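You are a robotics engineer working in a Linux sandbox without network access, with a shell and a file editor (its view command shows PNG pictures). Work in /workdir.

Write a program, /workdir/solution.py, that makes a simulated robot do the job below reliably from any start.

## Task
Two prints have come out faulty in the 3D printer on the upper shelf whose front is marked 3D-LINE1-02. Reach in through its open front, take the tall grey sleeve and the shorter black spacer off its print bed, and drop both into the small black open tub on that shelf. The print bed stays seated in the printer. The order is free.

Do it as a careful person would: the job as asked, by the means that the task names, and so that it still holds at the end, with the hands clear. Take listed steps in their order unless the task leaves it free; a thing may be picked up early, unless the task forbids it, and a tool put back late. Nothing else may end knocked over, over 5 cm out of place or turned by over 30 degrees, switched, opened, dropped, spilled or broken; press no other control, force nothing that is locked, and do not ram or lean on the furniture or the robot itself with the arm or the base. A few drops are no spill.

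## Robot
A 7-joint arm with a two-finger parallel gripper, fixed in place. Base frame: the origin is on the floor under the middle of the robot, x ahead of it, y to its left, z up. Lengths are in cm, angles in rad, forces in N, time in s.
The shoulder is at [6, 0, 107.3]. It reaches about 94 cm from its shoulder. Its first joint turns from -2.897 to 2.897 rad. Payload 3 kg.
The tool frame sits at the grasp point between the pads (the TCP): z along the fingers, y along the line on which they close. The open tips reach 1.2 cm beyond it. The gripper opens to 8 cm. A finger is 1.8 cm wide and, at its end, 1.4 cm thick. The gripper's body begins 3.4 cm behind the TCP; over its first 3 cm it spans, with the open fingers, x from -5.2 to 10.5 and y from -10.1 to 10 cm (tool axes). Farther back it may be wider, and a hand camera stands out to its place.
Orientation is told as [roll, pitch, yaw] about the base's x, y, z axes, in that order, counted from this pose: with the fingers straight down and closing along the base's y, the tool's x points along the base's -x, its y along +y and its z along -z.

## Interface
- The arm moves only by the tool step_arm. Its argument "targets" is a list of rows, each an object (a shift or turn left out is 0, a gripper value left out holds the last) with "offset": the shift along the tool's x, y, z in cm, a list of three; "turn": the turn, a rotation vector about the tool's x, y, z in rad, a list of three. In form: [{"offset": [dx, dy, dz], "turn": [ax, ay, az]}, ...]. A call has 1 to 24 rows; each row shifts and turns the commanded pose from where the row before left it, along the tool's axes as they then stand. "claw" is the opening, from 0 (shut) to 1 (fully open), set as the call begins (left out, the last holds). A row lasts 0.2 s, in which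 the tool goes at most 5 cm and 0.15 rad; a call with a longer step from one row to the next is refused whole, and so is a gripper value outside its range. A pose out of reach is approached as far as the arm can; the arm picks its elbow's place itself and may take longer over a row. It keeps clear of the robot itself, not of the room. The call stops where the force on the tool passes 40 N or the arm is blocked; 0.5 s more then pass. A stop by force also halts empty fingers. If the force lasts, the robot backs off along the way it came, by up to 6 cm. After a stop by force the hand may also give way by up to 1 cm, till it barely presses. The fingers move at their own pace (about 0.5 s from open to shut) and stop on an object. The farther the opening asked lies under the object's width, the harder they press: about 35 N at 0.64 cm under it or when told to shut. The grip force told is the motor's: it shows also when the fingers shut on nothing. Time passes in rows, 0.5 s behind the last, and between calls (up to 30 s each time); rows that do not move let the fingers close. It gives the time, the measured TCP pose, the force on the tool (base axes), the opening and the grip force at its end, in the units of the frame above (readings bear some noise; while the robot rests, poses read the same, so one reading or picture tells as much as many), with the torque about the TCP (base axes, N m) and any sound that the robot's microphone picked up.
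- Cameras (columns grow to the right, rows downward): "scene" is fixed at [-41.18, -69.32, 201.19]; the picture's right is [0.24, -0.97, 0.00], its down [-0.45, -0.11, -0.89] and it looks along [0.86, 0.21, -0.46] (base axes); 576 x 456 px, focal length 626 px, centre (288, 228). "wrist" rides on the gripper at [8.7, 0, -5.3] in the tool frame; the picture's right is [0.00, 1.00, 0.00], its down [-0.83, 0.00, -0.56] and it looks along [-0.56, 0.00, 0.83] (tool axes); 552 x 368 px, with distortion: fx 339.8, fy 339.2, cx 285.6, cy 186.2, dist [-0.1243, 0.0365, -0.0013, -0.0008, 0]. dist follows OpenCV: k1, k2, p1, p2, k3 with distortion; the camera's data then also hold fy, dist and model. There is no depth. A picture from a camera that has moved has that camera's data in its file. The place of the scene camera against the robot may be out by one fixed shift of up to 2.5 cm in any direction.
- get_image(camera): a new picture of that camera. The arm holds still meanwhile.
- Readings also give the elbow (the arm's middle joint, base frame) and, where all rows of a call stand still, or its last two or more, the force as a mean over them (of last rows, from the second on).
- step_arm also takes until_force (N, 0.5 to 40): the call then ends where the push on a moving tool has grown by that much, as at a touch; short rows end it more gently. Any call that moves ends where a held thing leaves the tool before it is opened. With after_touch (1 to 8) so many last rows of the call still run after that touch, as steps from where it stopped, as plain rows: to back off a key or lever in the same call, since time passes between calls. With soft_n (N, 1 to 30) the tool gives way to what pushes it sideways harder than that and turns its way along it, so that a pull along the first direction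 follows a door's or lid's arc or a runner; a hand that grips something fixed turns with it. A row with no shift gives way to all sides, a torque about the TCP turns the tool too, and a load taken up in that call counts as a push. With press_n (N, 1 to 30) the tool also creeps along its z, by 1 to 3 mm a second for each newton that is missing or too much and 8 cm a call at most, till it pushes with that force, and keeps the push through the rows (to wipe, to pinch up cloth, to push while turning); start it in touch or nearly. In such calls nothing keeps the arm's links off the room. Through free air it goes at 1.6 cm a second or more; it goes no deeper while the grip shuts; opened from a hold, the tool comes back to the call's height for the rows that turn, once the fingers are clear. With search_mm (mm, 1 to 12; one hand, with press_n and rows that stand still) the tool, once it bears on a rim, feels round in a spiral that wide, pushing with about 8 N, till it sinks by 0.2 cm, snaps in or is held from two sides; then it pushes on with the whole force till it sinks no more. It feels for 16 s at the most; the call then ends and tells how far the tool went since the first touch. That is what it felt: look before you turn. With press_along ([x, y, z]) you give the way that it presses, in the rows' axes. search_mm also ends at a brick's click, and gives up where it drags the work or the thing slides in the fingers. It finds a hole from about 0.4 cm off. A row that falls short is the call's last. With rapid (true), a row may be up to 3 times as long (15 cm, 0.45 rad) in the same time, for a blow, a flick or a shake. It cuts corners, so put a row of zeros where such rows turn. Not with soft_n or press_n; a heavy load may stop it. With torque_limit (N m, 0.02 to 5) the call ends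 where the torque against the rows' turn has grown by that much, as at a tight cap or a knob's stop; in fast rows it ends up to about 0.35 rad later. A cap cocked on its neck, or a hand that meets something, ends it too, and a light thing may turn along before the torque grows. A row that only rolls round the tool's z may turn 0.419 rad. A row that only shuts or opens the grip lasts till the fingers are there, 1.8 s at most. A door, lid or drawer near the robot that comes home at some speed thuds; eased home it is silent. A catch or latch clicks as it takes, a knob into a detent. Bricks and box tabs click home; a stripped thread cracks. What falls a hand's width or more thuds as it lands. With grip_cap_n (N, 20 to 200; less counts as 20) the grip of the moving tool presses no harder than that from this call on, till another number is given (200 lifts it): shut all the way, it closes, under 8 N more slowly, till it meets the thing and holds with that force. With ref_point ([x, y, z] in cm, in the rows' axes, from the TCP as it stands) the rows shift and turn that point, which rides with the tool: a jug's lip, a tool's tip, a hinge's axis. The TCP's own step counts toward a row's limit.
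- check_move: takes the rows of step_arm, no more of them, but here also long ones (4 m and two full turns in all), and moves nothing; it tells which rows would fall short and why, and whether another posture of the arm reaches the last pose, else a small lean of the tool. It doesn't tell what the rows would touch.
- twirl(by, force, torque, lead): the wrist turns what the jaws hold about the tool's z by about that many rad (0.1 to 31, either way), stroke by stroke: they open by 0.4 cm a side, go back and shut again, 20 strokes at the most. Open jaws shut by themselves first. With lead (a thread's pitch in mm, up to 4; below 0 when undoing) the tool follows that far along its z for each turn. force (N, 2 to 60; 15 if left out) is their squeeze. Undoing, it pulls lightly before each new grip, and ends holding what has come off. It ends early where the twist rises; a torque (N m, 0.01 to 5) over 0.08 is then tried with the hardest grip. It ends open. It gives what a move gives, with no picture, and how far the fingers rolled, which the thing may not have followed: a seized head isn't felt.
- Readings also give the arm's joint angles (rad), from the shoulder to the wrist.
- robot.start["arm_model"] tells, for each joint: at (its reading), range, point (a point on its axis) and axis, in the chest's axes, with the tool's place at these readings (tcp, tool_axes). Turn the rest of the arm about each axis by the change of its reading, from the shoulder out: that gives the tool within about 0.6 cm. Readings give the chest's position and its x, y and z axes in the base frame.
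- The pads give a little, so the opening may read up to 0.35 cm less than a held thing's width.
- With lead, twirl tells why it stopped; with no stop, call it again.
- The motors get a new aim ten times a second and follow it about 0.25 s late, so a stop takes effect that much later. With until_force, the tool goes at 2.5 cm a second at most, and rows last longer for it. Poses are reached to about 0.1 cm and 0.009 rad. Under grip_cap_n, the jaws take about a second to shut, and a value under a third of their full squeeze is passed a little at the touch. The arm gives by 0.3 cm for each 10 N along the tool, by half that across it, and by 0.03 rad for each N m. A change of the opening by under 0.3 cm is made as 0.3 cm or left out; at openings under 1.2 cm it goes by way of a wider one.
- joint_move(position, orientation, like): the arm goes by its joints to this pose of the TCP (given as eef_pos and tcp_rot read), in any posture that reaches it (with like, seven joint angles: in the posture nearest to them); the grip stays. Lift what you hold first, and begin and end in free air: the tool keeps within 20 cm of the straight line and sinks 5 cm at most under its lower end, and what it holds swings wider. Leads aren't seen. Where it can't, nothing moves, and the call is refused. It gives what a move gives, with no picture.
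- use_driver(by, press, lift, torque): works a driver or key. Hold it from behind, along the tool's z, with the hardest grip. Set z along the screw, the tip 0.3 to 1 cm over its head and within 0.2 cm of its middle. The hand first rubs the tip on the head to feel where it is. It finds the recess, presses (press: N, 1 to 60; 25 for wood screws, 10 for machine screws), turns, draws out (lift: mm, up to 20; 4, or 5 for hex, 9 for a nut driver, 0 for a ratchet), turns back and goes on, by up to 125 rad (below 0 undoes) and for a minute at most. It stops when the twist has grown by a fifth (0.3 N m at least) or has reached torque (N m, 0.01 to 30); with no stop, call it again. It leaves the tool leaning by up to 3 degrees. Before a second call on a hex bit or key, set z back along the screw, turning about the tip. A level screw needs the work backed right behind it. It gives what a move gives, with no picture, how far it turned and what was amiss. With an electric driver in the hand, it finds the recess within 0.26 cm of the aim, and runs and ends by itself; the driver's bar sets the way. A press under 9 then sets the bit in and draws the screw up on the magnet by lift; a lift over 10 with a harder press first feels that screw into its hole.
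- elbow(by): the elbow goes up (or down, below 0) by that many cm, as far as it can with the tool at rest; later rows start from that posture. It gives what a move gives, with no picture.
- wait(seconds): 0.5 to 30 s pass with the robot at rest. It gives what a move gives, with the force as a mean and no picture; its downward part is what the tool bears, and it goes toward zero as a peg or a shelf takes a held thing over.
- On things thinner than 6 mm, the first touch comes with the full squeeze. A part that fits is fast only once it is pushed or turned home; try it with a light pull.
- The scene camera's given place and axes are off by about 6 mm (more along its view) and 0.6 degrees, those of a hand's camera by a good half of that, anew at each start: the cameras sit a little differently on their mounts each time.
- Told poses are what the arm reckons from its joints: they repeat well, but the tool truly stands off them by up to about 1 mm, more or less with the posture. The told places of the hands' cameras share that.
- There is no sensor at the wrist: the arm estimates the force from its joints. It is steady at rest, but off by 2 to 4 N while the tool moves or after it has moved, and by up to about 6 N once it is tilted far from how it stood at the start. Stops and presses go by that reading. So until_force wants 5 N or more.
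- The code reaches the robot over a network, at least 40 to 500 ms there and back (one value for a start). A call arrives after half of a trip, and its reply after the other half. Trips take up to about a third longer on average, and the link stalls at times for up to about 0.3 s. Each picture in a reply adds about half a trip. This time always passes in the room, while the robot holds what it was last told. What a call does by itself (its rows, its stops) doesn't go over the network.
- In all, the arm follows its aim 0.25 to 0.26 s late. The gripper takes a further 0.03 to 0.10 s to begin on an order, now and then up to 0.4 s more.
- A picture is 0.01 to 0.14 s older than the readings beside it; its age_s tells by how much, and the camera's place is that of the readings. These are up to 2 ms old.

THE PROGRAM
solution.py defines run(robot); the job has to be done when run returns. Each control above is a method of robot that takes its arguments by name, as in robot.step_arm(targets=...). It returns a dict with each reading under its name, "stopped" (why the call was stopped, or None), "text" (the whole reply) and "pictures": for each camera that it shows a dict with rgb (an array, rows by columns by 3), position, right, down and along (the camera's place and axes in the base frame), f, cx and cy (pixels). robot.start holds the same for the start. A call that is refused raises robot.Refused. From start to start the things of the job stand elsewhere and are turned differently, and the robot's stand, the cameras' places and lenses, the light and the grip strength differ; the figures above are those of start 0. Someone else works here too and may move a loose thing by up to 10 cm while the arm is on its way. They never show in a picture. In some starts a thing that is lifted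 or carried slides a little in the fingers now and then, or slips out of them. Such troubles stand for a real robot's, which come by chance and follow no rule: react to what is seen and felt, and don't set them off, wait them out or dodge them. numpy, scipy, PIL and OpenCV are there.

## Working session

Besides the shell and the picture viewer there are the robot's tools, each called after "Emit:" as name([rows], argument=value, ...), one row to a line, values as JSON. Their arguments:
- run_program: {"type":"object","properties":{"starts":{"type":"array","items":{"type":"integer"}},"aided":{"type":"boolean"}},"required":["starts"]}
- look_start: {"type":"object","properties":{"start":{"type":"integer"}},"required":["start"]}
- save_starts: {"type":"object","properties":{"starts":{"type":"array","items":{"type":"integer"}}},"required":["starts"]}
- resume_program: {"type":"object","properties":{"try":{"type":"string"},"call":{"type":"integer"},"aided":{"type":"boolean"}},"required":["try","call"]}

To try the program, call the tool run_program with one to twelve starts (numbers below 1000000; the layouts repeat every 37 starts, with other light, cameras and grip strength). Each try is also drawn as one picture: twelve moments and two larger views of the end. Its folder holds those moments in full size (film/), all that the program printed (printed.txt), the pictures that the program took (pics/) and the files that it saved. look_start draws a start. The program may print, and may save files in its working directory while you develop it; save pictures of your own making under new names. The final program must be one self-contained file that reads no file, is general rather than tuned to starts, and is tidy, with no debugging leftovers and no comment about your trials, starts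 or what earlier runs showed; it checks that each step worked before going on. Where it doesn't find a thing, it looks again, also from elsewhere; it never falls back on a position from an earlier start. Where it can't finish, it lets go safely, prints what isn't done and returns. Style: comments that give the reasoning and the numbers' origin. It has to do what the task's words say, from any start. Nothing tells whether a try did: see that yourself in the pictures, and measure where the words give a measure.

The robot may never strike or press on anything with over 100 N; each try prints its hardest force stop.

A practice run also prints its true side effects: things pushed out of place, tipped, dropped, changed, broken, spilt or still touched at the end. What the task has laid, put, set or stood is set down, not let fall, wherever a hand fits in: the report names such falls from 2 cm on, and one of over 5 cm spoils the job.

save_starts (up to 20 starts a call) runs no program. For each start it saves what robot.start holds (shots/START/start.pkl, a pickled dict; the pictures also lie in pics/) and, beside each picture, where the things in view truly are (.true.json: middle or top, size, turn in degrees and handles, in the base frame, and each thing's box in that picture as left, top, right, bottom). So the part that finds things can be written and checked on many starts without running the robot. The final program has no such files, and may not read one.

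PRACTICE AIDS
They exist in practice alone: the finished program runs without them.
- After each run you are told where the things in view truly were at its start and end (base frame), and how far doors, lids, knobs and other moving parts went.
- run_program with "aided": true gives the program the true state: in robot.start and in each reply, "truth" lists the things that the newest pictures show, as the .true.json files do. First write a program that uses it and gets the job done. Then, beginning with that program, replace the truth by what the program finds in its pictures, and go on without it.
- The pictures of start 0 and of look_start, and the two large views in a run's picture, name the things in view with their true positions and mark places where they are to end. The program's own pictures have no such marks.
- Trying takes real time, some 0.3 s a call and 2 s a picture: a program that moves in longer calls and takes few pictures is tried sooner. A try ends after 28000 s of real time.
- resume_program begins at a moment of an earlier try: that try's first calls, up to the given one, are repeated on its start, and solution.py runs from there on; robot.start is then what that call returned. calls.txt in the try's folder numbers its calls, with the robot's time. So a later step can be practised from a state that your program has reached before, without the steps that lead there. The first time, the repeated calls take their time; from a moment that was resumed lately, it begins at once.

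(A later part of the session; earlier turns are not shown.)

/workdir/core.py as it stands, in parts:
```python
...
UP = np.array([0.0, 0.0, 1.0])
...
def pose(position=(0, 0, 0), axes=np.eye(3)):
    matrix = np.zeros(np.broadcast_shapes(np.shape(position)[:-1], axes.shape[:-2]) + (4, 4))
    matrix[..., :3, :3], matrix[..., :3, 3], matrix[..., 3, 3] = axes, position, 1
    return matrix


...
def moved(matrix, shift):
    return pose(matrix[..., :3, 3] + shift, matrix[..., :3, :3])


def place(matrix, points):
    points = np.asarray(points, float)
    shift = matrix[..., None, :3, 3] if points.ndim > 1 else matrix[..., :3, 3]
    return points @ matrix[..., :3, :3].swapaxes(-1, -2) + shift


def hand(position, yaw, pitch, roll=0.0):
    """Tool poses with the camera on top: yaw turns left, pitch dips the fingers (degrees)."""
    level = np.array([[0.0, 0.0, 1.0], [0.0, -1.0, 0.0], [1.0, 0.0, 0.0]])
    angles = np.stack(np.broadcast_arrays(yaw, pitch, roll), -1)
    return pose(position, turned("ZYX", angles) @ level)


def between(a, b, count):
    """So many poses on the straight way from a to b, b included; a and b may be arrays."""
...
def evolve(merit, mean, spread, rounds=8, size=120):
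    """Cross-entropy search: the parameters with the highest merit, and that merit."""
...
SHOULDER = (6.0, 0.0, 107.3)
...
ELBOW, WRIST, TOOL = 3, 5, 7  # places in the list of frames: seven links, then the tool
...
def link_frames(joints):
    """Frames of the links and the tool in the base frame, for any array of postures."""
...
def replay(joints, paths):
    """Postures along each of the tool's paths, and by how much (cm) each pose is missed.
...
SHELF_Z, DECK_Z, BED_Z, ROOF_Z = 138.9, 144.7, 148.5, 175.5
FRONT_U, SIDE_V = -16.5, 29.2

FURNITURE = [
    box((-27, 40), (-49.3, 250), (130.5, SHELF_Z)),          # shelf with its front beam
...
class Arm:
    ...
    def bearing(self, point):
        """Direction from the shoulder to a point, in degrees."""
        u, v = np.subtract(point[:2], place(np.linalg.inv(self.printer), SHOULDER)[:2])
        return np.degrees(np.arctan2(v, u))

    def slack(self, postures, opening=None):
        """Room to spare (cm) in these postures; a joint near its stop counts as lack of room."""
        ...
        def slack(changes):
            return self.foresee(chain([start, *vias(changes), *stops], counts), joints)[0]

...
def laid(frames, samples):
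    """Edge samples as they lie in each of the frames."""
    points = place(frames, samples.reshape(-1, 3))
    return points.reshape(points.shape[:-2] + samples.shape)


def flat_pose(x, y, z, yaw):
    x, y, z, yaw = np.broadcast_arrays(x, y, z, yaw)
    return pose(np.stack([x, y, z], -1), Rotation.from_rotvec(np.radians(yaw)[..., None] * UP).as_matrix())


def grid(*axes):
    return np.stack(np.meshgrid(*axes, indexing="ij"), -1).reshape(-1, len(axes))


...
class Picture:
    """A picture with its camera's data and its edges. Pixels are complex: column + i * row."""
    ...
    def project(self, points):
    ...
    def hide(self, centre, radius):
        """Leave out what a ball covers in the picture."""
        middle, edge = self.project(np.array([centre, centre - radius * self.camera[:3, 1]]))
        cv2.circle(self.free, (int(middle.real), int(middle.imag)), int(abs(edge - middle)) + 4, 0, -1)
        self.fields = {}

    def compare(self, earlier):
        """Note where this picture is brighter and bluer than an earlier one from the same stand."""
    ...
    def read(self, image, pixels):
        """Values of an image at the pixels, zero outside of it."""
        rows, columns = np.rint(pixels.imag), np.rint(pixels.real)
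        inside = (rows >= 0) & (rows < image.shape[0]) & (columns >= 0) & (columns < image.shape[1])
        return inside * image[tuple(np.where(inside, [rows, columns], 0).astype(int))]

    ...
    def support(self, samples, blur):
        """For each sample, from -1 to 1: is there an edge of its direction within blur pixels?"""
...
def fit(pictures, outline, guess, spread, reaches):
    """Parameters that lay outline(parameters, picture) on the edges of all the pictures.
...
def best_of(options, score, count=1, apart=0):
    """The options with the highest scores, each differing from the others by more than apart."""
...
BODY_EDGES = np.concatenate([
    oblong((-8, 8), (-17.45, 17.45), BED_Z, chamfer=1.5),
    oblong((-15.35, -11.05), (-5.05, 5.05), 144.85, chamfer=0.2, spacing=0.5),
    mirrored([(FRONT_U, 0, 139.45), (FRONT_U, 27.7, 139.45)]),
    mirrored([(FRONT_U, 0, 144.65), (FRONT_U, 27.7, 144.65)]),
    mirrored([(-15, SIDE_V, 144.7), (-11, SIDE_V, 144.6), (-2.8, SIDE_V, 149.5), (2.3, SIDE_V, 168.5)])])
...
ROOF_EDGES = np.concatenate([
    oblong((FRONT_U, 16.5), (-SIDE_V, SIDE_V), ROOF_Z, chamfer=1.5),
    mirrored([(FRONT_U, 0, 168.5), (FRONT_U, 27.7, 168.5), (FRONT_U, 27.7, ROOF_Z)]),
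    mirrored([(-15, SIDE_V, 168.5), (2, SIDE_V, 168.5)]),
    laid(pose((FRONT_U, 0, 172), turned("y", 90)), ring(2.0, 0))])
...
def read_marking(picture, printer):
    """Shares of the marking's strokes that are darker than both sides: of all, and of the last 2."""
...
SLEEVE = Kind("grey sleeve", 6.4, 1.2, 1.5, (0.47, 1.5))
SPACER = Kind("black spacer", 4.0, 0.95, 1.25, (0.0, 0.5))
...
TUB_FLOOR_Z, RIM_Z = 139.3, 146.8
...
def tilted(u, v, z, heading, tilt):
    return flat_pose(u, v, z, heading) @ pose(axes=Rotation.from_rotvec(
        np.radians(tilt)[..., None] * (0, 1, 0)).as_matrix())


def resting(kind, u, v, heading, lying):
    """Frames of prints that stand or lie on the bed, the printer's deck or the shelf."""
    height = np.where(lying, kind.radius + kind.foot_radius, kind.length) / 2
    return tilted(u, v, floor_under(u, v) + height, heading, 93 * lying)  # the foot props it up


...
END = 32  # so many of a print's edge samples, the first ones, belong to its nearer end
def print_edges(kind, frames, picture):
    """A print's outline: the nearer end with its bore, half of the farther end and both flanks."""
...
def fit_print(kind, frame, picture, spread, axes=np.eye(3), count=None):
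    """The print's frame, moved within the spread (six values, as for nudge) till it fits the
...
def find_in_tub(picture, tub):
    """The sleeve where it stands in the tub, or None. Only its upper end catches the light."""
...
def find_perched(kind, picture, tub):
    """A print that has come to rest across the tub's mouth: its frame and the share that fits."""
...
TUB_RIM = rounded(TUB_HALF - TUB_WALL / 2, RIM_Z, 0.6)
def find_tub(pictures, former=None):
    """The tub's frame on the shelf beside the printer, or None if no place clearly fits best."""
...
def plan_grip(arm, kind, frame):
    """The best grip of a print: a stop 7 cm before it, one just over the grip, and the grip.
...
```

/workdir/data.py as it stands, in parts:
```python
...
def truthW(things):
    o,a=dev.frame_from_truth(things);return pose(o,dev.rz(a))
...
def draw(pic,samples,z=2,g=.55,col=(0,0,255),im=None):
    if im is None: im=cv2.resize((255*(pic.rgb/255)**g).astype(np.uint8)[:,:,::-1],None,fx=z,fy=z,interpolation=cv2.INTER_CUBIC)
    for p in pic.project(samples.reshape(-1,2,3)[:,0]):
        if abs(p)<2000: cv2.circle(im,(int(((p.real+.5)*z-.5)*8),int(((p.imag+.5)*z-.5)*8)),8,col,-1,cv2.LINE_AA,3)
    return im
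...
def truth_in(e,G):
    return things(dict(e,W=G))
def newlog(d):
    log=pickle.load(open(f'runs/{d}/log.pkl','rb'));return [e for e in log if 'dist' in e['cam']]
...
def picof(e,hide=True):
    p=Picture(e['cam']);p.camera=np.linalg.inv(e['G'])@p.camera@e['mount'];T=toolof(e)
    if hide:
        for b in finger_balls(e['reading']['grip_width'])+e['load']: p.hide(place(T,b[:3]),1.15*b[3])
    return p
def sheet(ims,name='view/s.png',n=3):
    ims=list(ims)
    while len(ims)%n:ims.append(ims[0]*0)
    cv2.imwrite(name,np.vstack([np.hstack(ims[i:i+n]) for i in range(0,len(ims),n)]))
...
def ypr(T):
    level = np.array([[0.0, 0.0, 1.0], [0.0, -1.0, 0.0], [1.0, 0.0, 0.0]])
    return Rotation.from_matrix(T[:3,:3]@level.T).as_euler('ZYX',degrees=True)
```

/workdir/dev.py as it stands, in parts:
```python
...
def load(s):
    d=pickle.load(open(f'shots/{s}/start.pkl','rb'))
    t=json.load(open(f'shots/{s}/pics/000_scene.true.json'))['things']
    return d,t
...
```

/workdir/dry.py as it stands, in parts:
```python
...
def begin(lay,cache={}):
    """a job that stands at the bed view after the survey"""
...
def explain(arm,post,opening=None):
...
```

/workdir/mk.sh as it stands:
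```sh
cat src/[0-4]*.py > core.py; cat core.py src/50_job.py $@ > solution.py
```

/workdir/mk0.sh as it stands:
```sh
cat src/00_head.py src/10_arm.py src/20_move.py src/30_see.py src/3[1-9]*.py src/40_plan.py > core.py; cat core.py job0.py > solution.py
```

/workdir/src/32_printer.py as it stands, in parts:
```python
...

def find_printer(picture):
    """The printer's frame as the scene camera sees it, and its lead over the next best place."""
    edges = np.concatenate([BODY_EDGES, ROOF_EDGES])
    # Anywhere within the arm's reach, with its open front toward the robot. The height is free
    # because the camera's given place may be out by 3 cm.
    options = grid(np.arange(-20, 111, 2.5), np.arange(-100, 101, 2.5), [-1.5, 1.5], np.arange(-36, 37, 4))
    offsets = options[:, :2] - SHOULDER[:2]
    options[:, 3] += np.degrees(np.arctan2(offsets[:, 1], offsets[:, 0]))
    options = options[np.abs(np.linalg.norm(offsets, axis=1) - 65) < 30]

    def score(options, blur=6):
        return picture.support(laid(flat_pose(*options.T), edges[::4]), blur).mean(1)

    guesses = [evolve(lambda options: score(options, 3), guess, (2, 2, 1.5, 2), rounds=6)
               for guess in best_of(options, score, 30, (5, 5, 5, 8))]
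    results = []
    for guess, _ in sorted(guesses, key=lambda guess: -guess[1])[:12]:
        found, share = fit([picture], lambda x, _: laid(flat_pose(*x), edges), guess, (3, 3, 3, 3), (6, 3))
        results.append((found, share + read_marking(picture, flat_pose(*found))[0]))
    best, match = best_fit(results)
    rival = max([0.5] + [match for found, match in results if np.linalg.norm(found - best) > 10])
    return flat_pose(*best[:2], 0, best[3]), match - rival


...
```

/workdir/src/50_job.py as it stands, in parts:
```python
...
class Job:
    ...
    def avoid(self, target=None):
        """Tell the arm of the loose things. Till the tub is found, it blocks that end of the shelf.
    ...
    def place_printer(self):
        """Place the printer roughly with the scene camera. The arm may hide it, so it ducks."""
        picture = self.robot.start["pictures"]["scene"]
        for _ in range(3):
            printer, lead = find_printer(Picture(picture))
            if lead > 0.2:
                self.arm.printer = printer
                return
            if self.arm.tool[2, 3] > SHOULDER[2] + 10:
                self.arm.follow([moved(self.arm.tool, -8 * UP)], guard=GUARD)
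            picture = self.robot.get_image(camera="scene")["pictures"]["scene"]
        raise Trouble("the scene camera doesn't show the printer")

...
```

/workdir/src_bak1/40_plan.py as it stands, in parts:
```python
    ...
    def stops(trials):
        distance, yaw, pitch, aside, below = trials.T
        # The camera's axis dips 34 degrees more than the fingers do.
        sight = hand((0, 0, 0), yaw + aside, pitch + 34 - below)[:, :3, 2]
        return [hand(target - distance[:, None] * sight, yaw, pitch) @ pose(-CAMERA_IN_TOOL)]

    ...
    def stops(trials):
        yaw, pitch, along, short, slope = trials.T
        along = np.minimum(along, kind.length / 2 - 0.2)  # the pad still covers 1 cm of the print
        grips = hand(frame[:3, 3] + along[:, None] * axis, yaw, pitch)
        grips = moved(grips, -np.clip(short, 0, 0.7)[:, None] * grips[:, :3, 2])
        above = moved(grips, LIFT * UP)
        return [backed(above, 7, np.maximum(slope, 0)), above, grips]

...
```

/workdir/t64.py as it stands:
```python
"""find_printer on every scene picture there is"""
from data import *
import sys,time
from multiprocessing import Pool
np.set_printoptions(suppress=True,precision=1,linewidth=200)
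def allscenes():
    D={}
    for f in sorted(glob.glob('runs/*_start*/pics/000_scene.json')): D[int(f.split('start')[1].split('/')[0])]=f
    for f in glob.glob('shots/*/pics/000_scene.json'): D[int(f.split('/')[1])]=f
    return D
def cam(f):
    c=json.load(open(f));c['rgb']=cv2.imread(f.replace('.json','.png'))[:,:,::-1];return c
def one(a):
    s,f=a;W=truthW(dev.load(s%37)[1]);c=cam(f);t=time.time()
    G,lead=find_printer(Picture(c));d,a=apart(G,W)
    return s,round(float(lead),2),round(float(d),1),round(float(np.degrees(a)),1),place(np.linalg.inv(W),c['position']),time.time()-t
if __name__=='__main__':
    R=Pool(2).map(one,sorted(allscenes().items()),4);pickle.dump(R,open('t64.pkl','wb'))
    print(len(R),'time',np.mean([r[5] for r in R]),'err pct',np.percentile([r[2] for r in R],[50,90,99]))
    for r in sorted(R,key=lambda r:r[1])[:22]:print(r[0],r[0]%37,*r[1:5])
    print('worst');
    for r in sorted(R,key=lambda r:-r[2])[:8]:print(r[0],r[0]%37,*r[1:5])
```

```bash
cat /tmp/bash_jobs.1000/a45ba70d9020/stdout /tmp/bash_jobs.1000/a45ba70d9020/stderr
```

```text
324 time 5.567193865776062 err pct [1.7 2.6 3.5]
120 9 0.04 38.6 35.7 [-101.2  -68.6  227.6]
1168 21 0.2 0.9 0.6 [-72.8  42.9 173.6]
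1030 31 0.31 1.4 1.2 [-87.9 -25.  198.7]
1022 23 0.37 3.5 0.2 [-52.9  37.6 205.8]
1178 31 0.37 1.1 0.5 [-88.7 -23.4 197.8]
18 18 0.38 3.8 0.2 [-49.3  44.5 201.6]
33 33 0.41 1.3 1.1 [-84.  -33.4 196.8]
1197 13 0.41 3.1 0.4 [-50.4  42.  201.2]
4 4 0.42 3.0 0.9 [-113.2  -27.1  224. ]
17 17 0.42 2.4 0.0 [-30.3  61.  175.1]
51 14 0.42 2.0 0.3 [-39.5  58.6 173.7]
1003 4 0.42 2.1 0.9 [-86.4 -31.3 198.6]
1151 4 0.42 2.4 0.7 [-85.4 -31.4 200.1]
1109 36 0.44 1.7 0.0 [-50.5  40.4 201.9]
1063 27 0.45 0.5 0.4 [-48.8  57.9 168. ]
15 15 0.46 1.3 0.5 [-35.5  59.2 174.8]
86 12 0.47 1.4 0.7 [-55.1  39.1 202.8]
1107 34 0.48 1.7 0.7 [-31.   61.5 170.9]
1159 12 0.48 2.5 0.4 [-54.   36.1 207. ]
1174 27 0.48 1.4 0.2 [-56.1  44.4 194.5]
55 18 0.49 1.6 0.3 [-51.6  38.5 207.3]
58 21 0.5 2.5 0.5 [-55.1  45.6 195. ]
worst
120 9 0.04 38.6 35.7 [-101.2  -68.6  227.6]
1021 22 1.21 4.1 0.8 [-118.8  -42.5  223.8]
18 18 0.38 3.8 0.2 [-49.3  44.5 201.6]
1022 23 0.37 3.5 0.2 [-52.9  37.6 205.8]
40 3 0.93 3.3 0.6 [-68.1 -46.3 213.2]
1189 5 0.96 3.3 0.4 [-77.5 -95.2 220.8]
1027 28 1.03 3.2 0.1 [-92.3 -42.3 200.7]
1117 7 0.93 3.2 0.4 [-88.9 -37.1 208.5]
```

```bash
cd /workdir && cat > t65.py <<'EOF'
from t64 import *
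D=allscenes();ims=[]
for s in map(int,sys.argv[1:]):
    W=truthW(dev.load(s%37)[1]);picture=Picture(cam(D[s]));edges = np.concatenate([BODY_EDGES, ROOF_EDGES])
    tr=np.r_[W[:3,3],np.degrees(np.arctan2(W[1,0],W[0,0]))]
    options = grid(np.arange(-20, 111, 2.5), np.arange(-100, 101, 2.5), [-1.5, 1.5], np.arange(-36, 37, 4))
    offsets = options[:, :2] - SHOULDER[:2]
    options[:, 3] += np.degrees(np.arctan2(offsets[:, 1], offsets[:, 0]))
    options = options[np.abs(np.linalg.norm(offsets, axis=1) - 65) < 30]
    def score(options, blur=6): return picture.support(laid(flat_pose(*options.T), edges[::4]), blur).mean(1)
    G=best_of(options, score, 30, (5, 5, 5, 8))
    guesses = [evolve(lambda options: score(options, 3), guess, (2, 2, 1.5, 2), rounds=6) for guess in G+[tr]]
    print(s,'true',tr,'rank0',[i for i,g in enumerate(G) if np.linalg.norm(g-tr)<8])
    for guess,sc in sorted(guesses[:-1], key=lambda guess: -guess[1])[:6]+guesses[-1:]:
        found, share = fit([picture], lambda x, _: laid(flat_pose(*x), edges), guess, (3, 3, 3, 3), (6, 3))
        print('  ',found,round(sc,3),round(share,2),np.round(read_marking(picture, flat_pose(*found))[0],2))
    ims.append(draw(picture,laid(flat_pose(*found),edges),z=1))
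sheet(ims)
EOF
export OMP_NUM_THREADS=1; python t65.py 120 1168 1030 1022 18 4
```

```text
120 true [ 51.6 -56.6   0.  -45. ] rank0 [15, 21]
   [  48.5  -75.     2.6 -101.9] 0.194 0.44 0.19
   [  39.2  -73.    -1.4 -101.9] 0.177 0.44 0.15
   [ 31.1 -50.1  -3.7 -90.1] 0.165 0.45 0.03
   [ 47.6 -50.1  -2.1 -90.1] 0.163 0.46 0.02
   [  24.4  -69.9   -0.2 -101.9] 0.161 0.38 0.06
   [ 35.7 -50.1  -2.9 -90.1] 0.16 0.46 0.04
   [ 53.6 -58.8  -1.6 -42. ] 0.103 0.25 0.07
1168 true [35.4 44.5  0.  45. ] rank0 [0]
   [34.6 45.   0.4 45.6] 0.172 0.4 0.3
   [35.4 43.9  0.5 38.8] 0.127 0.27 0.27
   [69.7 37.3  2.1 13.2] 0.109 0.23 0.11
   [72.  44.2  1.9 20.8] 0.108 0.21 0.11
   [32.8 42.9  0.5 52.4] 0.106 0.26 0.1
   [ 65.7  25.4   2.1 -14. ] 0.103 0.31 0.08
   [34.6 44.9  0.4 45.3] 0.178 0.4 0.3
1030 true [ 51.5 -18.6   0.    0. ] rank0 [0]
   [ 50.5 -17.6   2.3   1.2] 0.245 0.63 0.25
   [ 50.5 -17.6   2.3   1.2] 0.241 0.63 0.25
   [ 50.3 -17.8   2.4   1.1] 0.232 0.61 0.25
   [ 51.  -17.2   2.1   0.2] 0.168 0.58 0.25
   [ 50.4 -29.    2.5   1.1] 0.162 0.4 0.16
   [ 49.8 -29.1   2.9  -0.5] 0.138 0.41 0.17
   [ 50.4 -17.8   2.4   1.3] 0.247 0.61 0.25
1022 true [81.5 -3.6  0.   0. ] rank0 [2]
   [ 57.1 -29.6  -3.   10.4] 0.153 0.4 0.0
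   [79.5 -0.7  0.4  0.2] 0.149 0.41 0.46
   [79.5 -0.7  0.4  0.2] 0.148 0.41 0.46
   [ 55.  -18.2   2.3  10.4] 0.142 0.38 0.0
   [79.4 -0.7  0.4  0.2] 0.128 0.43 0.47
   [52.7 -5.7  3.1 10.4] 0.106 0.27 0.0
   [79.5 -0.8  0.4  0.2] 0.151 0.42 0.47
18 true [35.4 37.4  0.  45. ] rank0 [0, 1, 19]
   [33.7 40.8  0.2 45.2] 0.149 0.41 0.52
   [33.7 40.8  0.2 45.2] 0.147 0.41 0.53
   [ 69.3  -6.3  -4.1 -37.5] 0.093 0.27 0.12
   [41.3 33.3  0.3 44.5] 0.085 0.34 0.22
   [ 66.8  -4.4   3.9 -37.6] 0.084 0.21 0.14
   [47.6 27.1  0.2 44.5] 0.082 0.3 0.18
   [33.6 40.9  0.3 45.1] 0.148 0.42 0.54
4 true [ 51.5 -18.6   0.    0. ] rank0 [0, 11]
   [ 54.2 -17.4   0.3   0.9] 0.246 0.75 0.25
   [ 54.2 -17.4   0.3   0.9] 0.246 0.75 0.26
   [ 54.2 -17.4   0.3   0.9] 0.244 0.75 0.26
   [ 54.2 -17.4   0.3   0.9] 0.242 0.75 0.26
   [ 54.2 -17.4   0.3   0.9] 0.237 0.75 0.26
   [ 54.1 -17.4   0.4   0.9] 0.197 0.75 0.25
   [ 54.2 -17.4   0.3   0.9] 0.243 0.75 0.25
```

View /workdir/view/s.png

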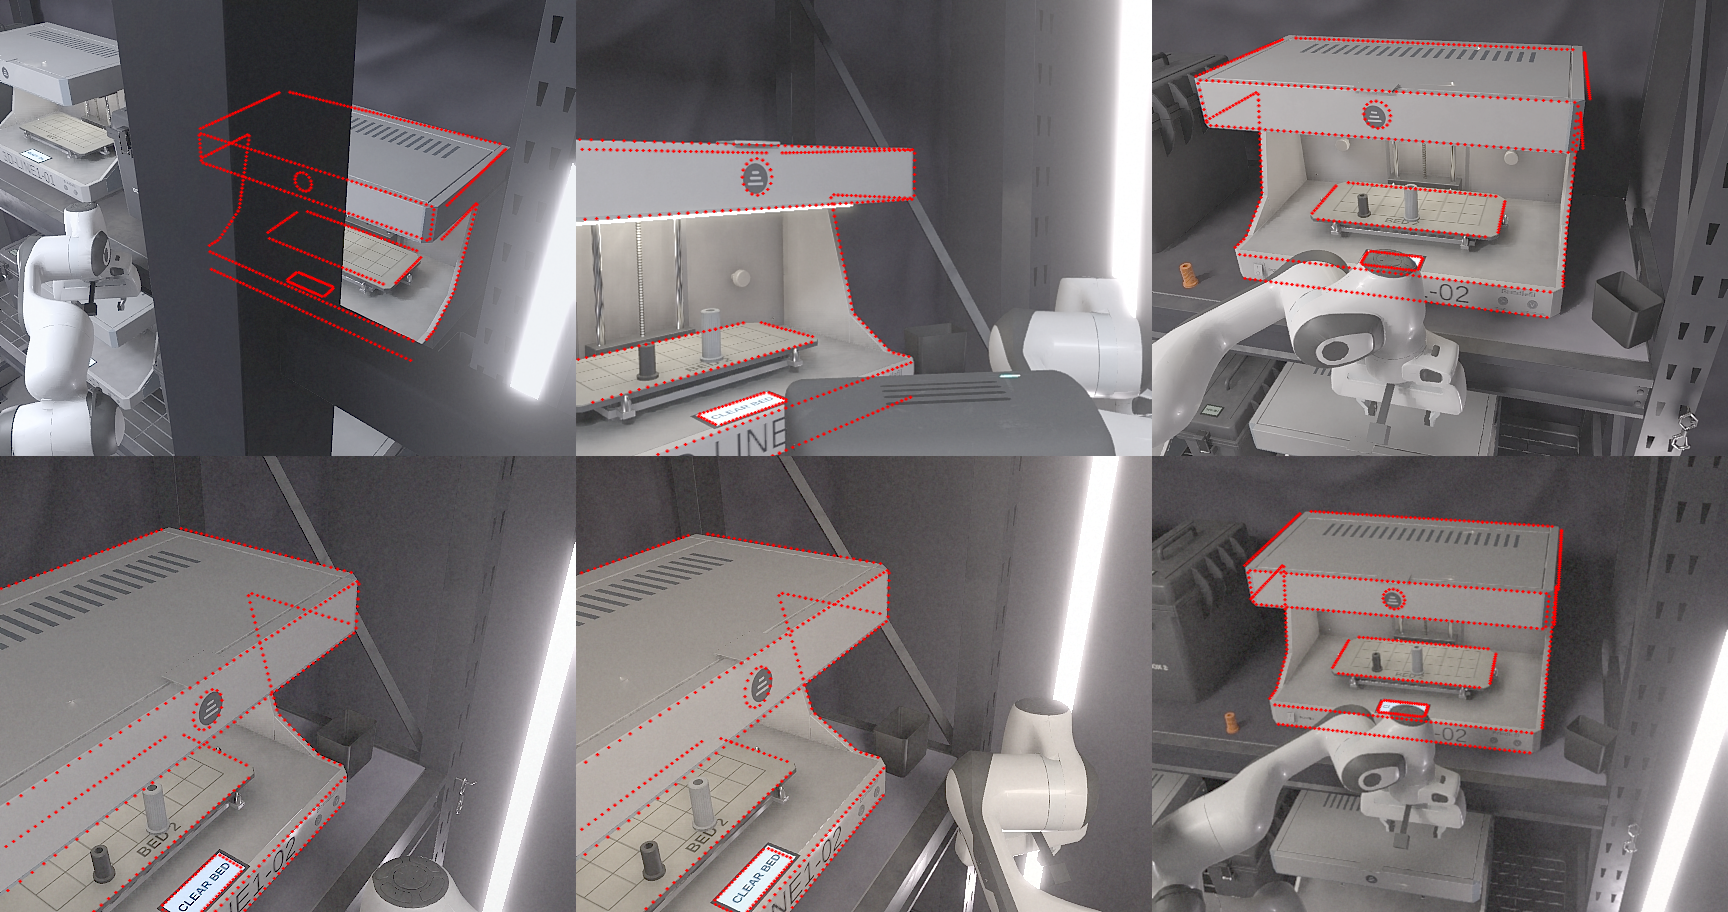

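```bash
cd /workdir && cat > t66.py <<'EOF'
from t64 import *
D=allscenes();edges = np.concatenate([BODY_EDGES, ROOF_EDGES]);n=0
for s,f in sorted(D.items()):
    W=truthW(dev.load(s%37)[1]);c=json.load(open(f));c['rgb']=np.zeros((456,576,3))+np.random.rand(456,576,1)
    p=Picture(c);share=p.read(p.free,p.project(place(W@pose((0,115,0)),edges[:,0]))).mean()
    if share<0.3: continue
    n+=1
    p=Picture(cam(f));tr=np.r_[W[:3,3],np.degrees(np.arctan2(W[1,0],W[0,0]))]
    own,sh=fit([p], lambda x, _: laid(flat_pose(*x), edges), tr, (3, 3, 3, 3), (12,6, 3));G=flat_pose(*own)
    g=best_of(grid(np.arange(-4,5,1),np.arange(90,150,1),[0],[0]),lambda o:p.support(laid(G@flat_pose(*o.T),edges[::3]),3).mean(1))[0]
    x,s2=fit([p], lambda x, _: laid(G@flat_pose(*x), edges), g, (3, 3, .3, 1), (6, 3))
    print(s,round(share,2),round(sh,2),x,round(s2,2))
print(n)
EOF
export OMP_NUM_THREADS=1; python t66.py
```

```text
0 0.86 0.63 [ -0.  104.5  -0.2  -0.1] 0.61
29 0.5 0.75 [  0.4 103.7  -0.6  -0.4] 0.53
31 0.3 0.85 [ -0.6 105.4   0.8  -0.4] 0.27
77 0.76 0.8 [ -0.4 104.8   0.2   0.1] 0.66
100 0.42 0.43 [ -2.1 105.1  -0.5   1.2] 0.48
107 1.0 0.64 [ -0.1 107.    0.4   0.1] 0.7
120 0.66 0.31 [  0.1 104.7   0.2  -0.2] 0.65
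1039 0.37 0.7 [  1.7 104.6  -0.4  -0.8] 0.39
1046 0.67 0.65 [  0.5 103.9  -0.   -0.4] 0.57
1091 0.42 0.75 [  0.1 104.3  -0.   -0.2] 0.41
1098 0.77 0.78 [ -0.2 104.7   0.   -0. ] 0.62
1113 0.55 0.77 [ -0.2 104.1  -0.   -0.2] 0.6
1124 0.32 0.77 [ -0.2 104.8  -0.4   0.4] 0.3
1126 0.33 0.6 [  0.8 102.1  -0.7   0. ] 0.46
1137 0.57 0.85 [ -0.1 106.3   0.3   0.3] 0.47
1147 1.0 0.66 [ -0.1 105.    0.2   0.1] 0.76
1162 0.75 0.85 [ -0.1 104.8  -0.1   0. ] 0.69
1164 0.55 0.83 [ -0.2 107.6   0.4   0.6] 0.45
1187 0.45 0.79 [  0.1 105.2  -0.1  -0.2] 0.52
1189 1.0 0.29 [ -4.2 100.8   1.4  -0.3] 0.8
20
```

```bash
cd /workdir && python - <<'EOF'
p='src/32_printer.py';s=open(p).read()
s=s.replace('''    edges = np.concatenate([BODY_EDGES, ROOF_EDGES])
    # Anywhere''','''    edges = np.concatenate([BODY_EDGES, ROOF_EDGES])
    # The other printer on the shelf, 104.8 cm to the left, helps where much of this one is hidden.
    edges = np.concatenate([edges, edges + (0, 104.8, 0)])
    # Anywhere''')
s=s.replace("results.append((found, share + read_marking","results.append((found, 2 * share + read_marking")
open(p,'w').write(s)
EOF
sh mk.sh devlog.py; cp t64.pkl t64_old.pkl; export OMP_NUM_THREADS=1; timeout 3000 python t64.py > t64.txt 2>&1; cat t64.txt
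```

```text
Still running in the background as job /tmp/bash_jobs.1000/920cad31ac64 (pid 10561).
```

```bash
cd /workdir && cat t64.txt | cut -c1-100; python - <<'EOF'
import pickle
A={r[0]:r for r in pickle.load(open('/workdir/t64_old.pkl','rb'))};B={r[0]:r for r in pickle.load(open('/workdir/t64.pkl','rb'))}
print(sorted([(round(B[s][1]-A[s][1],2),s,B[s][1]) for s in A])[:8]); print(B[120][:4])
EOF
```

```text
324 time 10.392500993646221 err pct [1.7 2.6 4. ]
15 15 -0.04 60.6 119.1 [-35.5  59.2 174.8]
17 17 0.0 49.6 3.4 [-30.3  61.  175.1]
120 9 0.09 20.0 57.0 [-101.2  -68.6  227.6]
1168 21 0.2 0.9 0.6 [-72.8  42.9 173.6]
1030 31 0.28 1.4 1.2 [-87.9 -25.  198.7]
1151 4 0.29 2.4 0.7 [-85.4 -31.4 200.1]
113 2 0.37 1.6 0.2 [-34.9  86.1 176.1]
1022 23 0.37 3.5 0.2 [-52.9  37.6 205.8]
1178 31 0.37 1.1 0.5 [-88.7 -23.4 197.8]
1003 4 0.39 2.1 0.9 [-86.4 -31.3 198.6]
1197 13 0.41 3.1 0.4 [-50.4  42.  201.2]
4 4 0.42 3.0 0.9 [-113.2  -27.1  224. ]
33 33 0.42 1.3 1.1 [-84.  -33.4 196.8]
51 14 0.42 2.0 0.3 [-39.5  58.6 173.7]
18 18 0.43 3.8 0.2 [-49.3  44.5 201.6]
86 12 0.47 1.4 0.7 [-55.1  39.1 202.8]
116 5 0.48 2.2 0.5 [-59.4  62.  178.8]
1107 34 0.48 1.7 0.7 [-31.   61.5 170.9]
1129 19 0.48 1.4 0.1 [-75.9  32.8 195.5]
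1159 12 0.48 2.5 0.4 [-54.   36.1 207. ]
1174 27 0.48 1.4 0.2 [-56.1  44.4 194.5]
55 18 0.49 1.6 0.3 [-51.6  38.5 207.3]
worst
15 15 -0.04 60.6 119.1 [-35.5  59.2 174.8]
17 17 0.0 49.6 3.4 [-30.3  61.  175.1]
120 9 0.09 20.0 57.0 [-101.2  -68.6  227.6]
1021 22 1.0 4.0 0.8 [-118.8  -42.5  223.8]
18 18 0.43 3.8 0.2 [-49.3  44.5 201.6]
1022 23 0.37 3.5 0.2 [-52.9  37.6 205.8]
1019 20 0.94 3.3 0.6 [-62.2 -45.8 217.4]
40 3 0.93 3.2 0.5 [-68.1 -46.3 213.2]
[(-0.5, 15, -0.04), (-0.46, 1141, 0.55), (-0.42, 17, 0.0), (-0.3, 1060, 1.04), (-0.29, 1158, 0.89), (-0.28, 113, 0.37), (-0.26, 22, 0.7), (-0.24, 1118, 1.0)]
(120, 0.09, 20.0, 57.0)
```

```bash
cd /workdir && cp src_bak3/32_printer.py src/32_printer.py && python - <<'EOF'
p='src/32_printer.py';s=open(p).read()
s=s.replace('''def find_printer(picture):
    """The printer's frame as the scene camera sees it, and its lead over the next best place."""
''','''def find_printer(picture, aside):
    """The printer's frame as the scene camera sees it, and its lead over the next best place.

    What is sought in the picture is a printer of its type that stands that far (cm) to its left.
    """
''')
s=s.replace('''    options = options[np.abs(np.linalg.norm(offsets, axis=1) - 65) < 30]
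''','''    options = options[np.abs(np.linalg.norm(offsets, axis=1) - 65) < 30]
    options[:, :3] = place(flat_pose(*options.T), (0, aside, 0))
''')
s=s.replace("    return flat_pose(*best[:2], 0, best[3]), match - rival","    return flat_pose(*best[:2], 0, best[3]) @ pose((0, -aside, 0)), match - rival")
open(p,'w').write(s)
p='src/50_job.py';s=open(p).read()
s=s.replace('''        """Place the printer roughly with the scene camera. The arm may hide it, so it ducks."""
        picture = self.robot.start["pictures"]["scene"]
        for _ in range(3):
            printer, lead = find_printer(Picture(picture))
            if lead > 0.2:
                self.arm.printer = printer
                return
''','''        """Place the printer roughly with the scene camera. Where it is hidden, the other printer
        on the shelf may show where it is; or it is the arm that hides it, which then ducks."""
        picture = self.robot.start["pictures"]["scene"]
        for _ in range(3):
            for aside in (0, PRINTER_SPACING):
                printer, lead = find_printer(Picture(picture), aside)
                if lead > 0.18:
                    self.arm.printer = printer
                    return
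''')
open(p,'w').write(s)
p='src/20_move.py';s=open(p).read()
s=s.replace("FRONT_U, SIDE_V = -16.5, 29.2\n","FRONT_U, SIDE_V = -16.5, 29.2\nPRINTER_SPACING = 104.8  # the shelf's other printer stands that far to the left\n")
open(p,'w').write(s)
EOF
sed -i 's/G,lead=find_printer(Picture(c));/G,lead=find_printer(Picture(c),float(sys.argv[1]));/; s/key=lambda r:r\[1\])\[:22\]/key=lambda r:r[1]*(1 if sys.argv[1]=="0" else -1))[:26]/' t64.py
sh mk.sh devlog.py; export OMP_NUM_THREADS=1; timeout 3000 python t64.py 104.8 > t64.txt 2>&1
```

```text
Still running in the background as job /tmp/bash_jobs.1000/daa315919a10 (pid 11087).
```

```bash
cd /workdir && sed -n 1,27p t64.txt | cut -c1-100
```

```text
324 time 5.0364063131956405 err pct [ 83.9 107.5 134.4]
1147 0 0.65 1.2 0.4 [-75.7 -96.3 222.6]
1098 25 0.59 2.2 0.3 [-66.9 -60.5 204.3]
1162 15 0.59 2.1 0.1 [-72.2 -59.  194.6]
107 33 0.58 2.7 0.2 [-65.5 -61.3 197.8]
120 9 0.55 1.4 0.1 [-101.2  -68.6  227.6]
1113 3 0.55 1.7 0.1 [-87.1 -75.9 228.2]
1189 5 0.47 2.7 0.3 [-77.5 -95.2 220.8]
77 3 0.44 1.3 0.2 [-67.7 -66.6 195.8]
1046 10 0.3 1.8 0.5 [-62.9 -59.6 207.2]
1187 3 0.27 0.7 0.1 [-70.8 -63.  196.7]
100 26 0.22 1.8 0.1 [-76.7 -57.4 204.1]
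1126 16 0.18 2.0 0.1 [-77.2 -59.3 204.3]
1164 17 0.18 2.4 0.1 [-65.9 -57.  207.5]
1137 27 0.17 2.5 0.3 [-65.2 -55.1 208.3]
40 3 0.16 85.4 82.5 [-68.1 -46.3 213.2]
1027 28 0.14 62.0 88.2 [-92.3 -42.3 200.7]
103 29 0.13 91.5 83.2 [-73.  -47.4 209.5]
1134 24 0.11 108.0 89.9 [-75.4 -42.3 212.9]
1176 29 0.11 106.4 74.9 [-74.6 -61.8 195.4]
1060 24 0.1 64.5 74.9 [-79.6 -56.5 197.5]
113 2 0.09 102.8 95.9 [-34.9  86.1 176.1]
148 0 0.09 69.3 87.3 [-80.  -44.  214.8]
1052 16 0.09 60.8 75.1 [-78.5 -55.5 206.8]
1120 10 0.09 99.7 113.7 [-39.2  95.5 178.1]
1007 8 0.08 87.4 87.0 [-107.4  -48.4  222.7]
78 4 0.07 84.2 86.1 [-73.  -46.6 206.8]
```

```bash
cd /workdir && cat > t67.py <<'EOF'
from dry import *
def one(c):
    lay,u,v=c;job,r=begin(lay);arm=job.arm;kind=S.SPACER;job.left=[kind];f=resting(kind,u,v,0,0);job.places={kind:f};job.avoid(kind)
    s=f'{lay} {u} {v} dist {np.linalg.norm(place(arm.printer,f[:3,3])-SHOULDER):.1f} bearing {arm.bearing((u,v)):.0f}'
    try: g=S.plan_grip(arm,kind,f);s+=f' ok care {arm.care} {ypr(g.stops[2]).round()}'
    except S.NoWay: s+=' NOWAY'
    # free search: any roll, any elbow, no spare gaps
    arm.care=0.3
    def tools(o):
        T=hand(f[:3,3]+np.clip(o[:,3],0,1.4)[:,None]*UP,o[:,0],o[:,1],o[:,2]);return moved(T,-np.clip(o[:,4],0,1.0)[:,None]*T[:,:3,2])
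    def res(o):
        T=tools(o);q0=arm.joints+o[:,5:6]*np.array([1,0,-1.2,0,0,0,0])
        po,mi=replay(q0,arm.printer@np.concatenate([between(np.linalg.inv(arm.printer)@link_frames(q0)[:,TOOL],T,8),T[:,None],T[:,None]],1))
        return np.minimum(arm.slack(po[:,-1],3.5),0.3-mi[:,-1]*3),po[:,-1],mi[:,-1]
    b,m=evolve(lambda o:res(o)[0],(0,20,0,1,.5,0),(20,10,15,.4,.3,.4),rounds=20,size=200)
    _,po,mi=res(b[None]);s+=f' | free {m:.2f} {b.round(1)} miss {mi[0]:.2f} q {po[0].round(2)} {explain(arm,po[0],3.5)[:3]}'
    return s
if __name__=='__main__':
    for o in Pool(2).imap(one,[(3,3.6,6.15),(3,2,6),(3,5,7.6),(13,3.6,6)]):print(o,flush=True)
EOF
export OMP_NUM_THREADS=1; time python t67.py
```

```text
3 3.6 6.15 dist 91.9 bearing 5 NOWAY | free 0.03 [ 3.6 16.4 17.9  1.5  1.4 -0.1] miss 0.00 q [ 0.93  0.59 -0.12  0.64  0.06  0.63 -2.82] [(0.03, 'joint', 3), (0.04, (5.0, 0.0, 0.0, 1.5), 10), (0.04, (4.0, 0.0, 3.5, 0.0), 10)]
3 2 6 dist 90.5 bearing 5 ok care 1.0 [ 5. 19.  0.] | free 0.30 [ 4.9 18.5 17.8  2.3  1.4 -0.2] miss 0.00 q [ 0.82  0.47  0.08  0.82 -0.06  0.61 -2.81] [(0.3, (7.0, -3.2, 0.0, -5.4), 13), (0.3, (7.0, -3.2, 0.0, -5.4), 14), (0.3, (7.0, -1.0, 9.2, -4.3), 13)]
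3 5 7.6 dist 93.3 bearing 6 NOWAY | free -1.59 [ 5.2 15.5 15.4  0.9  1.2 -0.1] miss 0.57 q [ 0.9   0.65 -0.04  0.58  0.02  0.62 -2.87] [(-1.59, (5.0, 0.0, 0.0, 1.5), 10), (-1.57, 'joint', 3), (-1.53, (4.0, 0.0, 3.5, 0.0), 10)]
13 3.6 6 dist 92.4 bearing 8 NOWAY | free -0.52 [  5.7  16.1 -18.3   0.9   1.7  -0. ] miss 0.00 q [ 0.99  0.61 -0.13  0.62  0.03  0.62 -3.41] [(-0.52, (5.0, 0.0, 0.0, 1.5), 10), (-0.52, (4.0, 0.0, 3.5, 0.0), 10), (-0.48, (7.0, -1.0, -9.2, -4.3), 13)]
real	0m10.809s
user	0m17.078s
sys	0m1.244s
```

```bash
cd /workdir && cat > t68.py <<'EOF'
from data import *
import sys
ims=[]
for a in sys.argv[1:]:
    d,k=a.split(':');L=newlog(d);i=[i for i,e in enumerate(L) if e['tag'].startswith('check_tub')][int(k)]
    j=[j for j in range(i) if L[j]['tag'].startswith('aim')][-1]
    p,q=picof(L[i]),picof(L[j]);p.compare(q);c=p.project(place(L[i]['tub'],(0,0,RIM_Z)));x,y=int(c.real),int(c.imag)
    def crop(im): return cv2.resize(cv2.copyMakeBorder(im,130,130,130,130,0)[y:y+260,x:x+260],(270,270))
    g=lambda p:(255*(p.rgb/255)**.5).astype(np.uint8)[:,:,::-1]
    ch=np.dstack([np.clip(-p.brighter*800,0,255),60*(~p.compared),np.clip(p.brighter*800,0,255)]).astype(np.uint8)
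    ims+=[crop(g(q)),crop(g(p)),crop(ch)]
sheet(ims,n=6)
EOF
export OMP_NUM_THREADS=1; python t68.py 027_start111:1 028_start141:1 029_start113:1 029_start117:1 029_start112:0 029_start112:1 029_start119:0 028_start148:1
```

```text
(no output)
```

View /workdir/view/s.png

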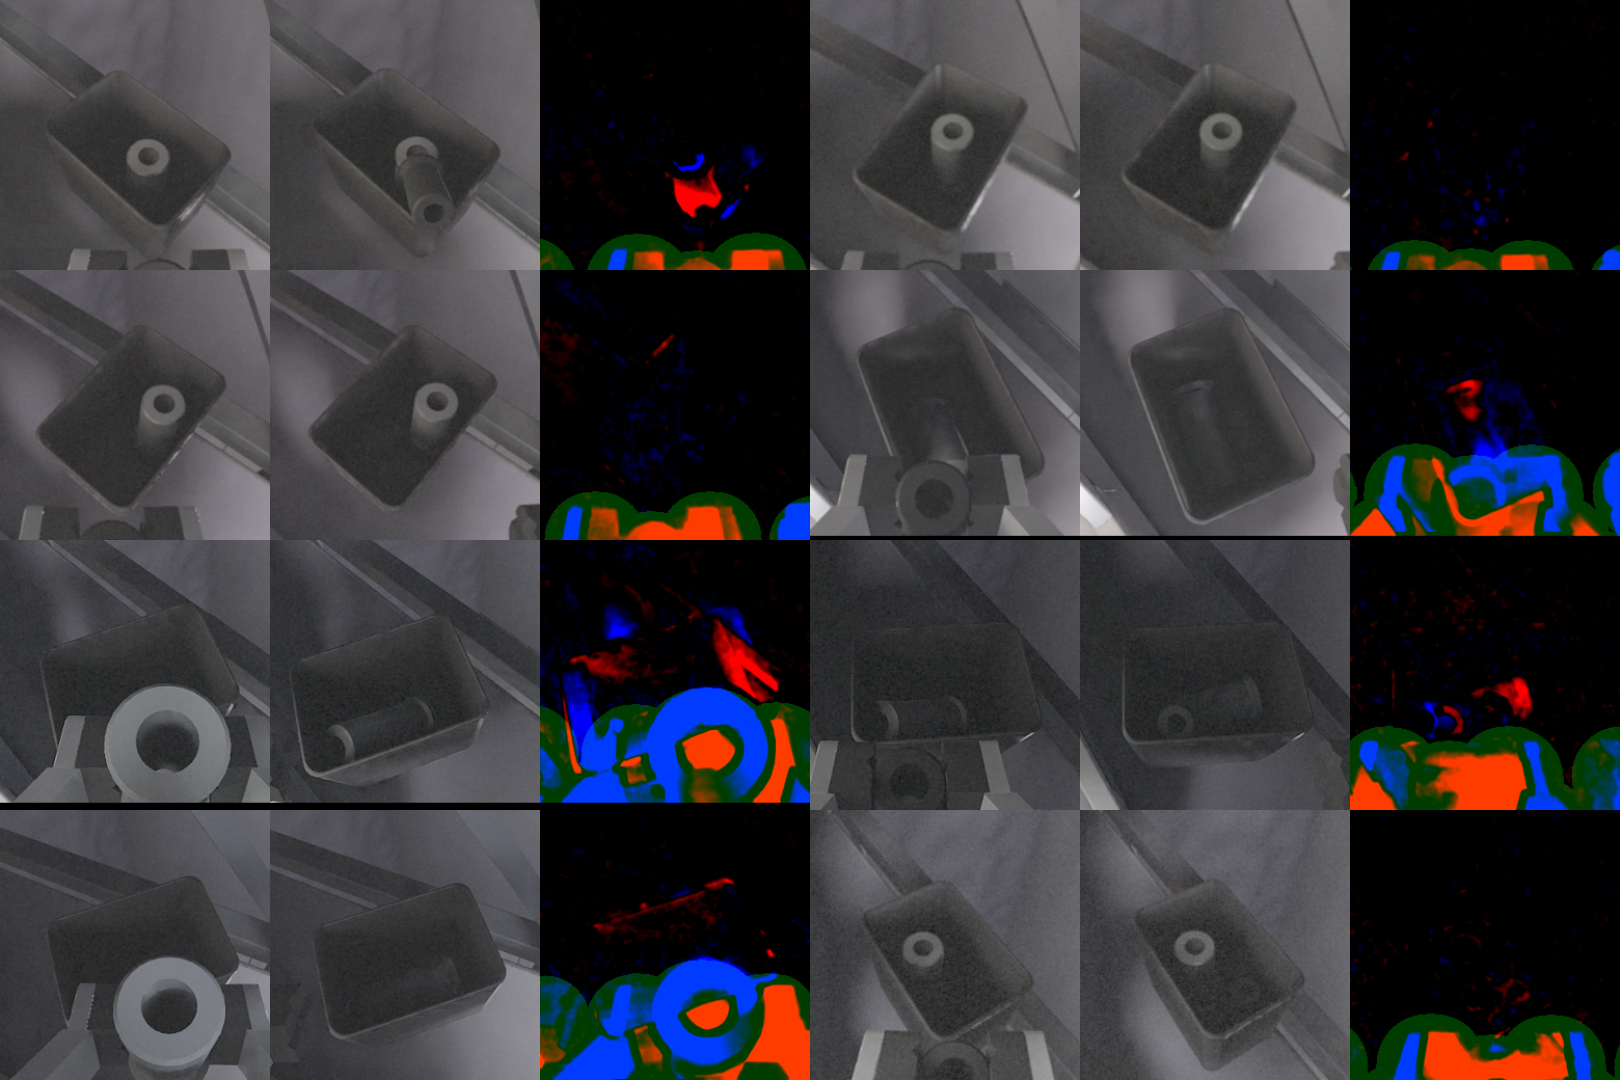

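```bash
cd /workdir && cat > t69.py <<'EOF'
from data import *
import sys,time
from multiprocessing import Pool
np.set_printoptions(suppress=True,precision=1,linewidth=200)
def one(a):
    d,i=a;L=newlog(d);e=L[i];p=picof(e);K=truth_in(e,e['G']);tub=find_tub([p],e['tub'])
    if tub is None: return None
    kind=SLEEVE if [x for x in L[:i] if x['held']][-1]['held'][0]==SLEEVE.name else SPACER
    sl=find_in_tub(p,tub);s=f'{d} {i} {kind.name[:4]} sl {int(sl is not None)}'
    if kind is SLEEVE and sl is not None: return None
    P=[p]+[picof(x) for x in L[i+1:i+2] if x['tag'].startswith('look_again<check')]
    for q in P:
        if sl is not None: q.hide(place(sl,SLEEVE.length/2*UP),SLEEVE.radius)
        for c in place(tub,TUB_RIM[:,0]): q.hide(c,0.05)
    f,sh=find_perched(kind,p,tub);k=K.get('sleeve' if kind is SLEEVE else 'spacer')
    s2=fit_print(kind,f,P[1],np.array([.3,.3,.3,5,5,5]))[1] if len(P)>1 else -1
    return sh,s2,s+f' | {sh:.2f} {s2:.2f} {place(np.linalg.inv(tub),f[:3,3])} t{np.degrees(np.arccos(f[2,2])):.0f} | true {None if k is None else (place(np.linalg.inv(tub),k[0]),k[1])}'
if __name__=='__main__':
    A=[]
    for r in sys.argv[1:]:
        for d in sorted(glob.glob(f'runs/{r}*')):
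            d=os.path.basename(d)
            if os.path.exists(f'runs/{d}/log.pkl'): A+=[(d,i) for i,e in enumerate(newlog(d)) if e['tag'].startswith('check_tub')]
    R=[o for o in Pool(2).imap(one,A) if o];print(len(R))
    for o in sorted(R,key=lambda o:-o[0])[:12]: print(o[2])
    print([o[2] for o in R if '027_start111' in o[2]])
EOF
export OMP_NUM_THREADS=1; time python t69.py 025 027 028 029
```

```text
52
025_start41 23 blac sl 1 | 0.75 0.09 [  1.4  -0.4 147.9] t84 | true (array([  1.2,   2.7, 141.3]), 0)
029_start113 21 blac sl 1 | 0.72 0.02 [  0.5  -2.2 146.8] t68 | true (array([  1.4,   1.6, 140.4]), 95)
028_start148 22 blac sl 1 | 0.71 0.03 [  2.    3.4 146.8] t81 | true (array([ -1.2,   1.8, 141.3]), 0)
028_start116 18 blac sl 1 | 0.70 0.02 [ -1.6  -3.  146.8] t116 | true (array([  0.9,   2.6, 141.3]), 0)
025_start76 22 blac sl 1 | 0.70 0.06 [ -2.4   3.  146.8] t96 | true (array([ -1.1,   0.1, 141.3]), 0)
028_start115 16 blac sl 1 | 0.69 0.01 [  1.5  -0.  146.8] t98 | true (array([ -0.3,   2.2, 141.3]), 0)
025_start76 15 grey sl 0 | 0.68 0.00 [  3.6  -1.1 147.9] t113 | true (array([  1.4,   1.2, 142.6]), 44)
027_start103 16 blac sl 1 | 0.67 0.27 [  3.7   4.  146.8] t64 | true (array([ -0. ,   1.6, 141.3]), 0)
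027_start101 18 blac sl 1 | 0.66 0.33 [ -3.4   4.5 146.8] t64 | true (array([ -0.3,   1.6, 141.3]), 0)
028_start185 16 blac sl 1 | 0.65 0.00 [  2.    0.9 148. ] t96 | true (array([  0.4,   2.1, 141.3]), 0)
025_start91 23 blac sl 0 | 0.65 0.65 [ -3.5   5.  148. ] t116 | true (array([ -0.7,   2.4, 142.9]), 35)
027_start109 16 blac sl 1 | 0.65 0.12 [  1.4  -4.7 148. ] t65 | true (array([ -0.1,   1.6, 141.3]), 0)
['027_start111 16 blac sl 1 | 0.61 0.21 [  2.5  -5.  146.8] t65 | true (array([  1.7,   2.9, 146.8]), 51)']
real	1m10.194s
user	2m12.526s
sys	0m2.831s
```

```bash
cd /workdir && cat > t70.py <<'EOF'
from data import *
np.set_printoptions(suppress=True,precision=2,linewidth=200)
L=newlog('027_start111');e=L[16];P=[picof(e),picof(L[17])];K=truth_in(e,e['G']);tub=e['tub'];c=place(np.linalg.inv(tub),K['spacer'][0])
ims=[]
for h in (30,45,60,75):
    f=tub@tilted(*c,h,51);sp=np.array([0.6, 0.6, 0.4, 12, 12, 12])
    r=[fit_print(SPACER,f,p,sp) for p in P];r2=[fit_print(SPACER,f,p,sp,count=END) for p in P]
    print(h,[round(p.support(print_edges(SPACER,f,p)[::2],3).mean(),2) for p in P],[round(x[1],2) for x in r],[round(x[1],2) for x in r2],place(np.linalg.inv(tub),r[0][0][:3,3]))
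    if h==45:
        for p,x in zip(P,r):
            im=draw(p,print_edges(SPACER,x[0],p),z=4);q=p.project(f[:3,3])*4;ims.append(im[int(q.imag)-200:int(q.imag)+200,int(q.real)-200:int(q.real)+200])
sheet(ims,n=2)
EOF
export OMP_NUM_THREADS=1; python t70.py
```

```text
30 [np.float64(0.04), np.float64(0.18)] [np.float64(0.28), np.float64(0.43)] [np.float64(0.29), np.float64(0.34)] [  1.67   2.9  146.79]
45 [np.float64(0.2), np.float64(0.42)] [np.float64(0.68), np.float64(0.88)] [np.float64(0.65), np.float64(0.97)] [  1.7    2.95 146.89]
60 [np.float64(0.13), np.float64(0.34)] [np.float64(0.68), np.float64(0.6)] [np.float64(0.58), np.float64(0.41)] [  1.69   2.9  146.82]
75 [np.float64(0.01), np.float64(0.07)] [np.float64(0.33), np.float64(0.43)] [np.float64(0.36), np.float64(0.47)] [  1.66   3.02 146.73]
```

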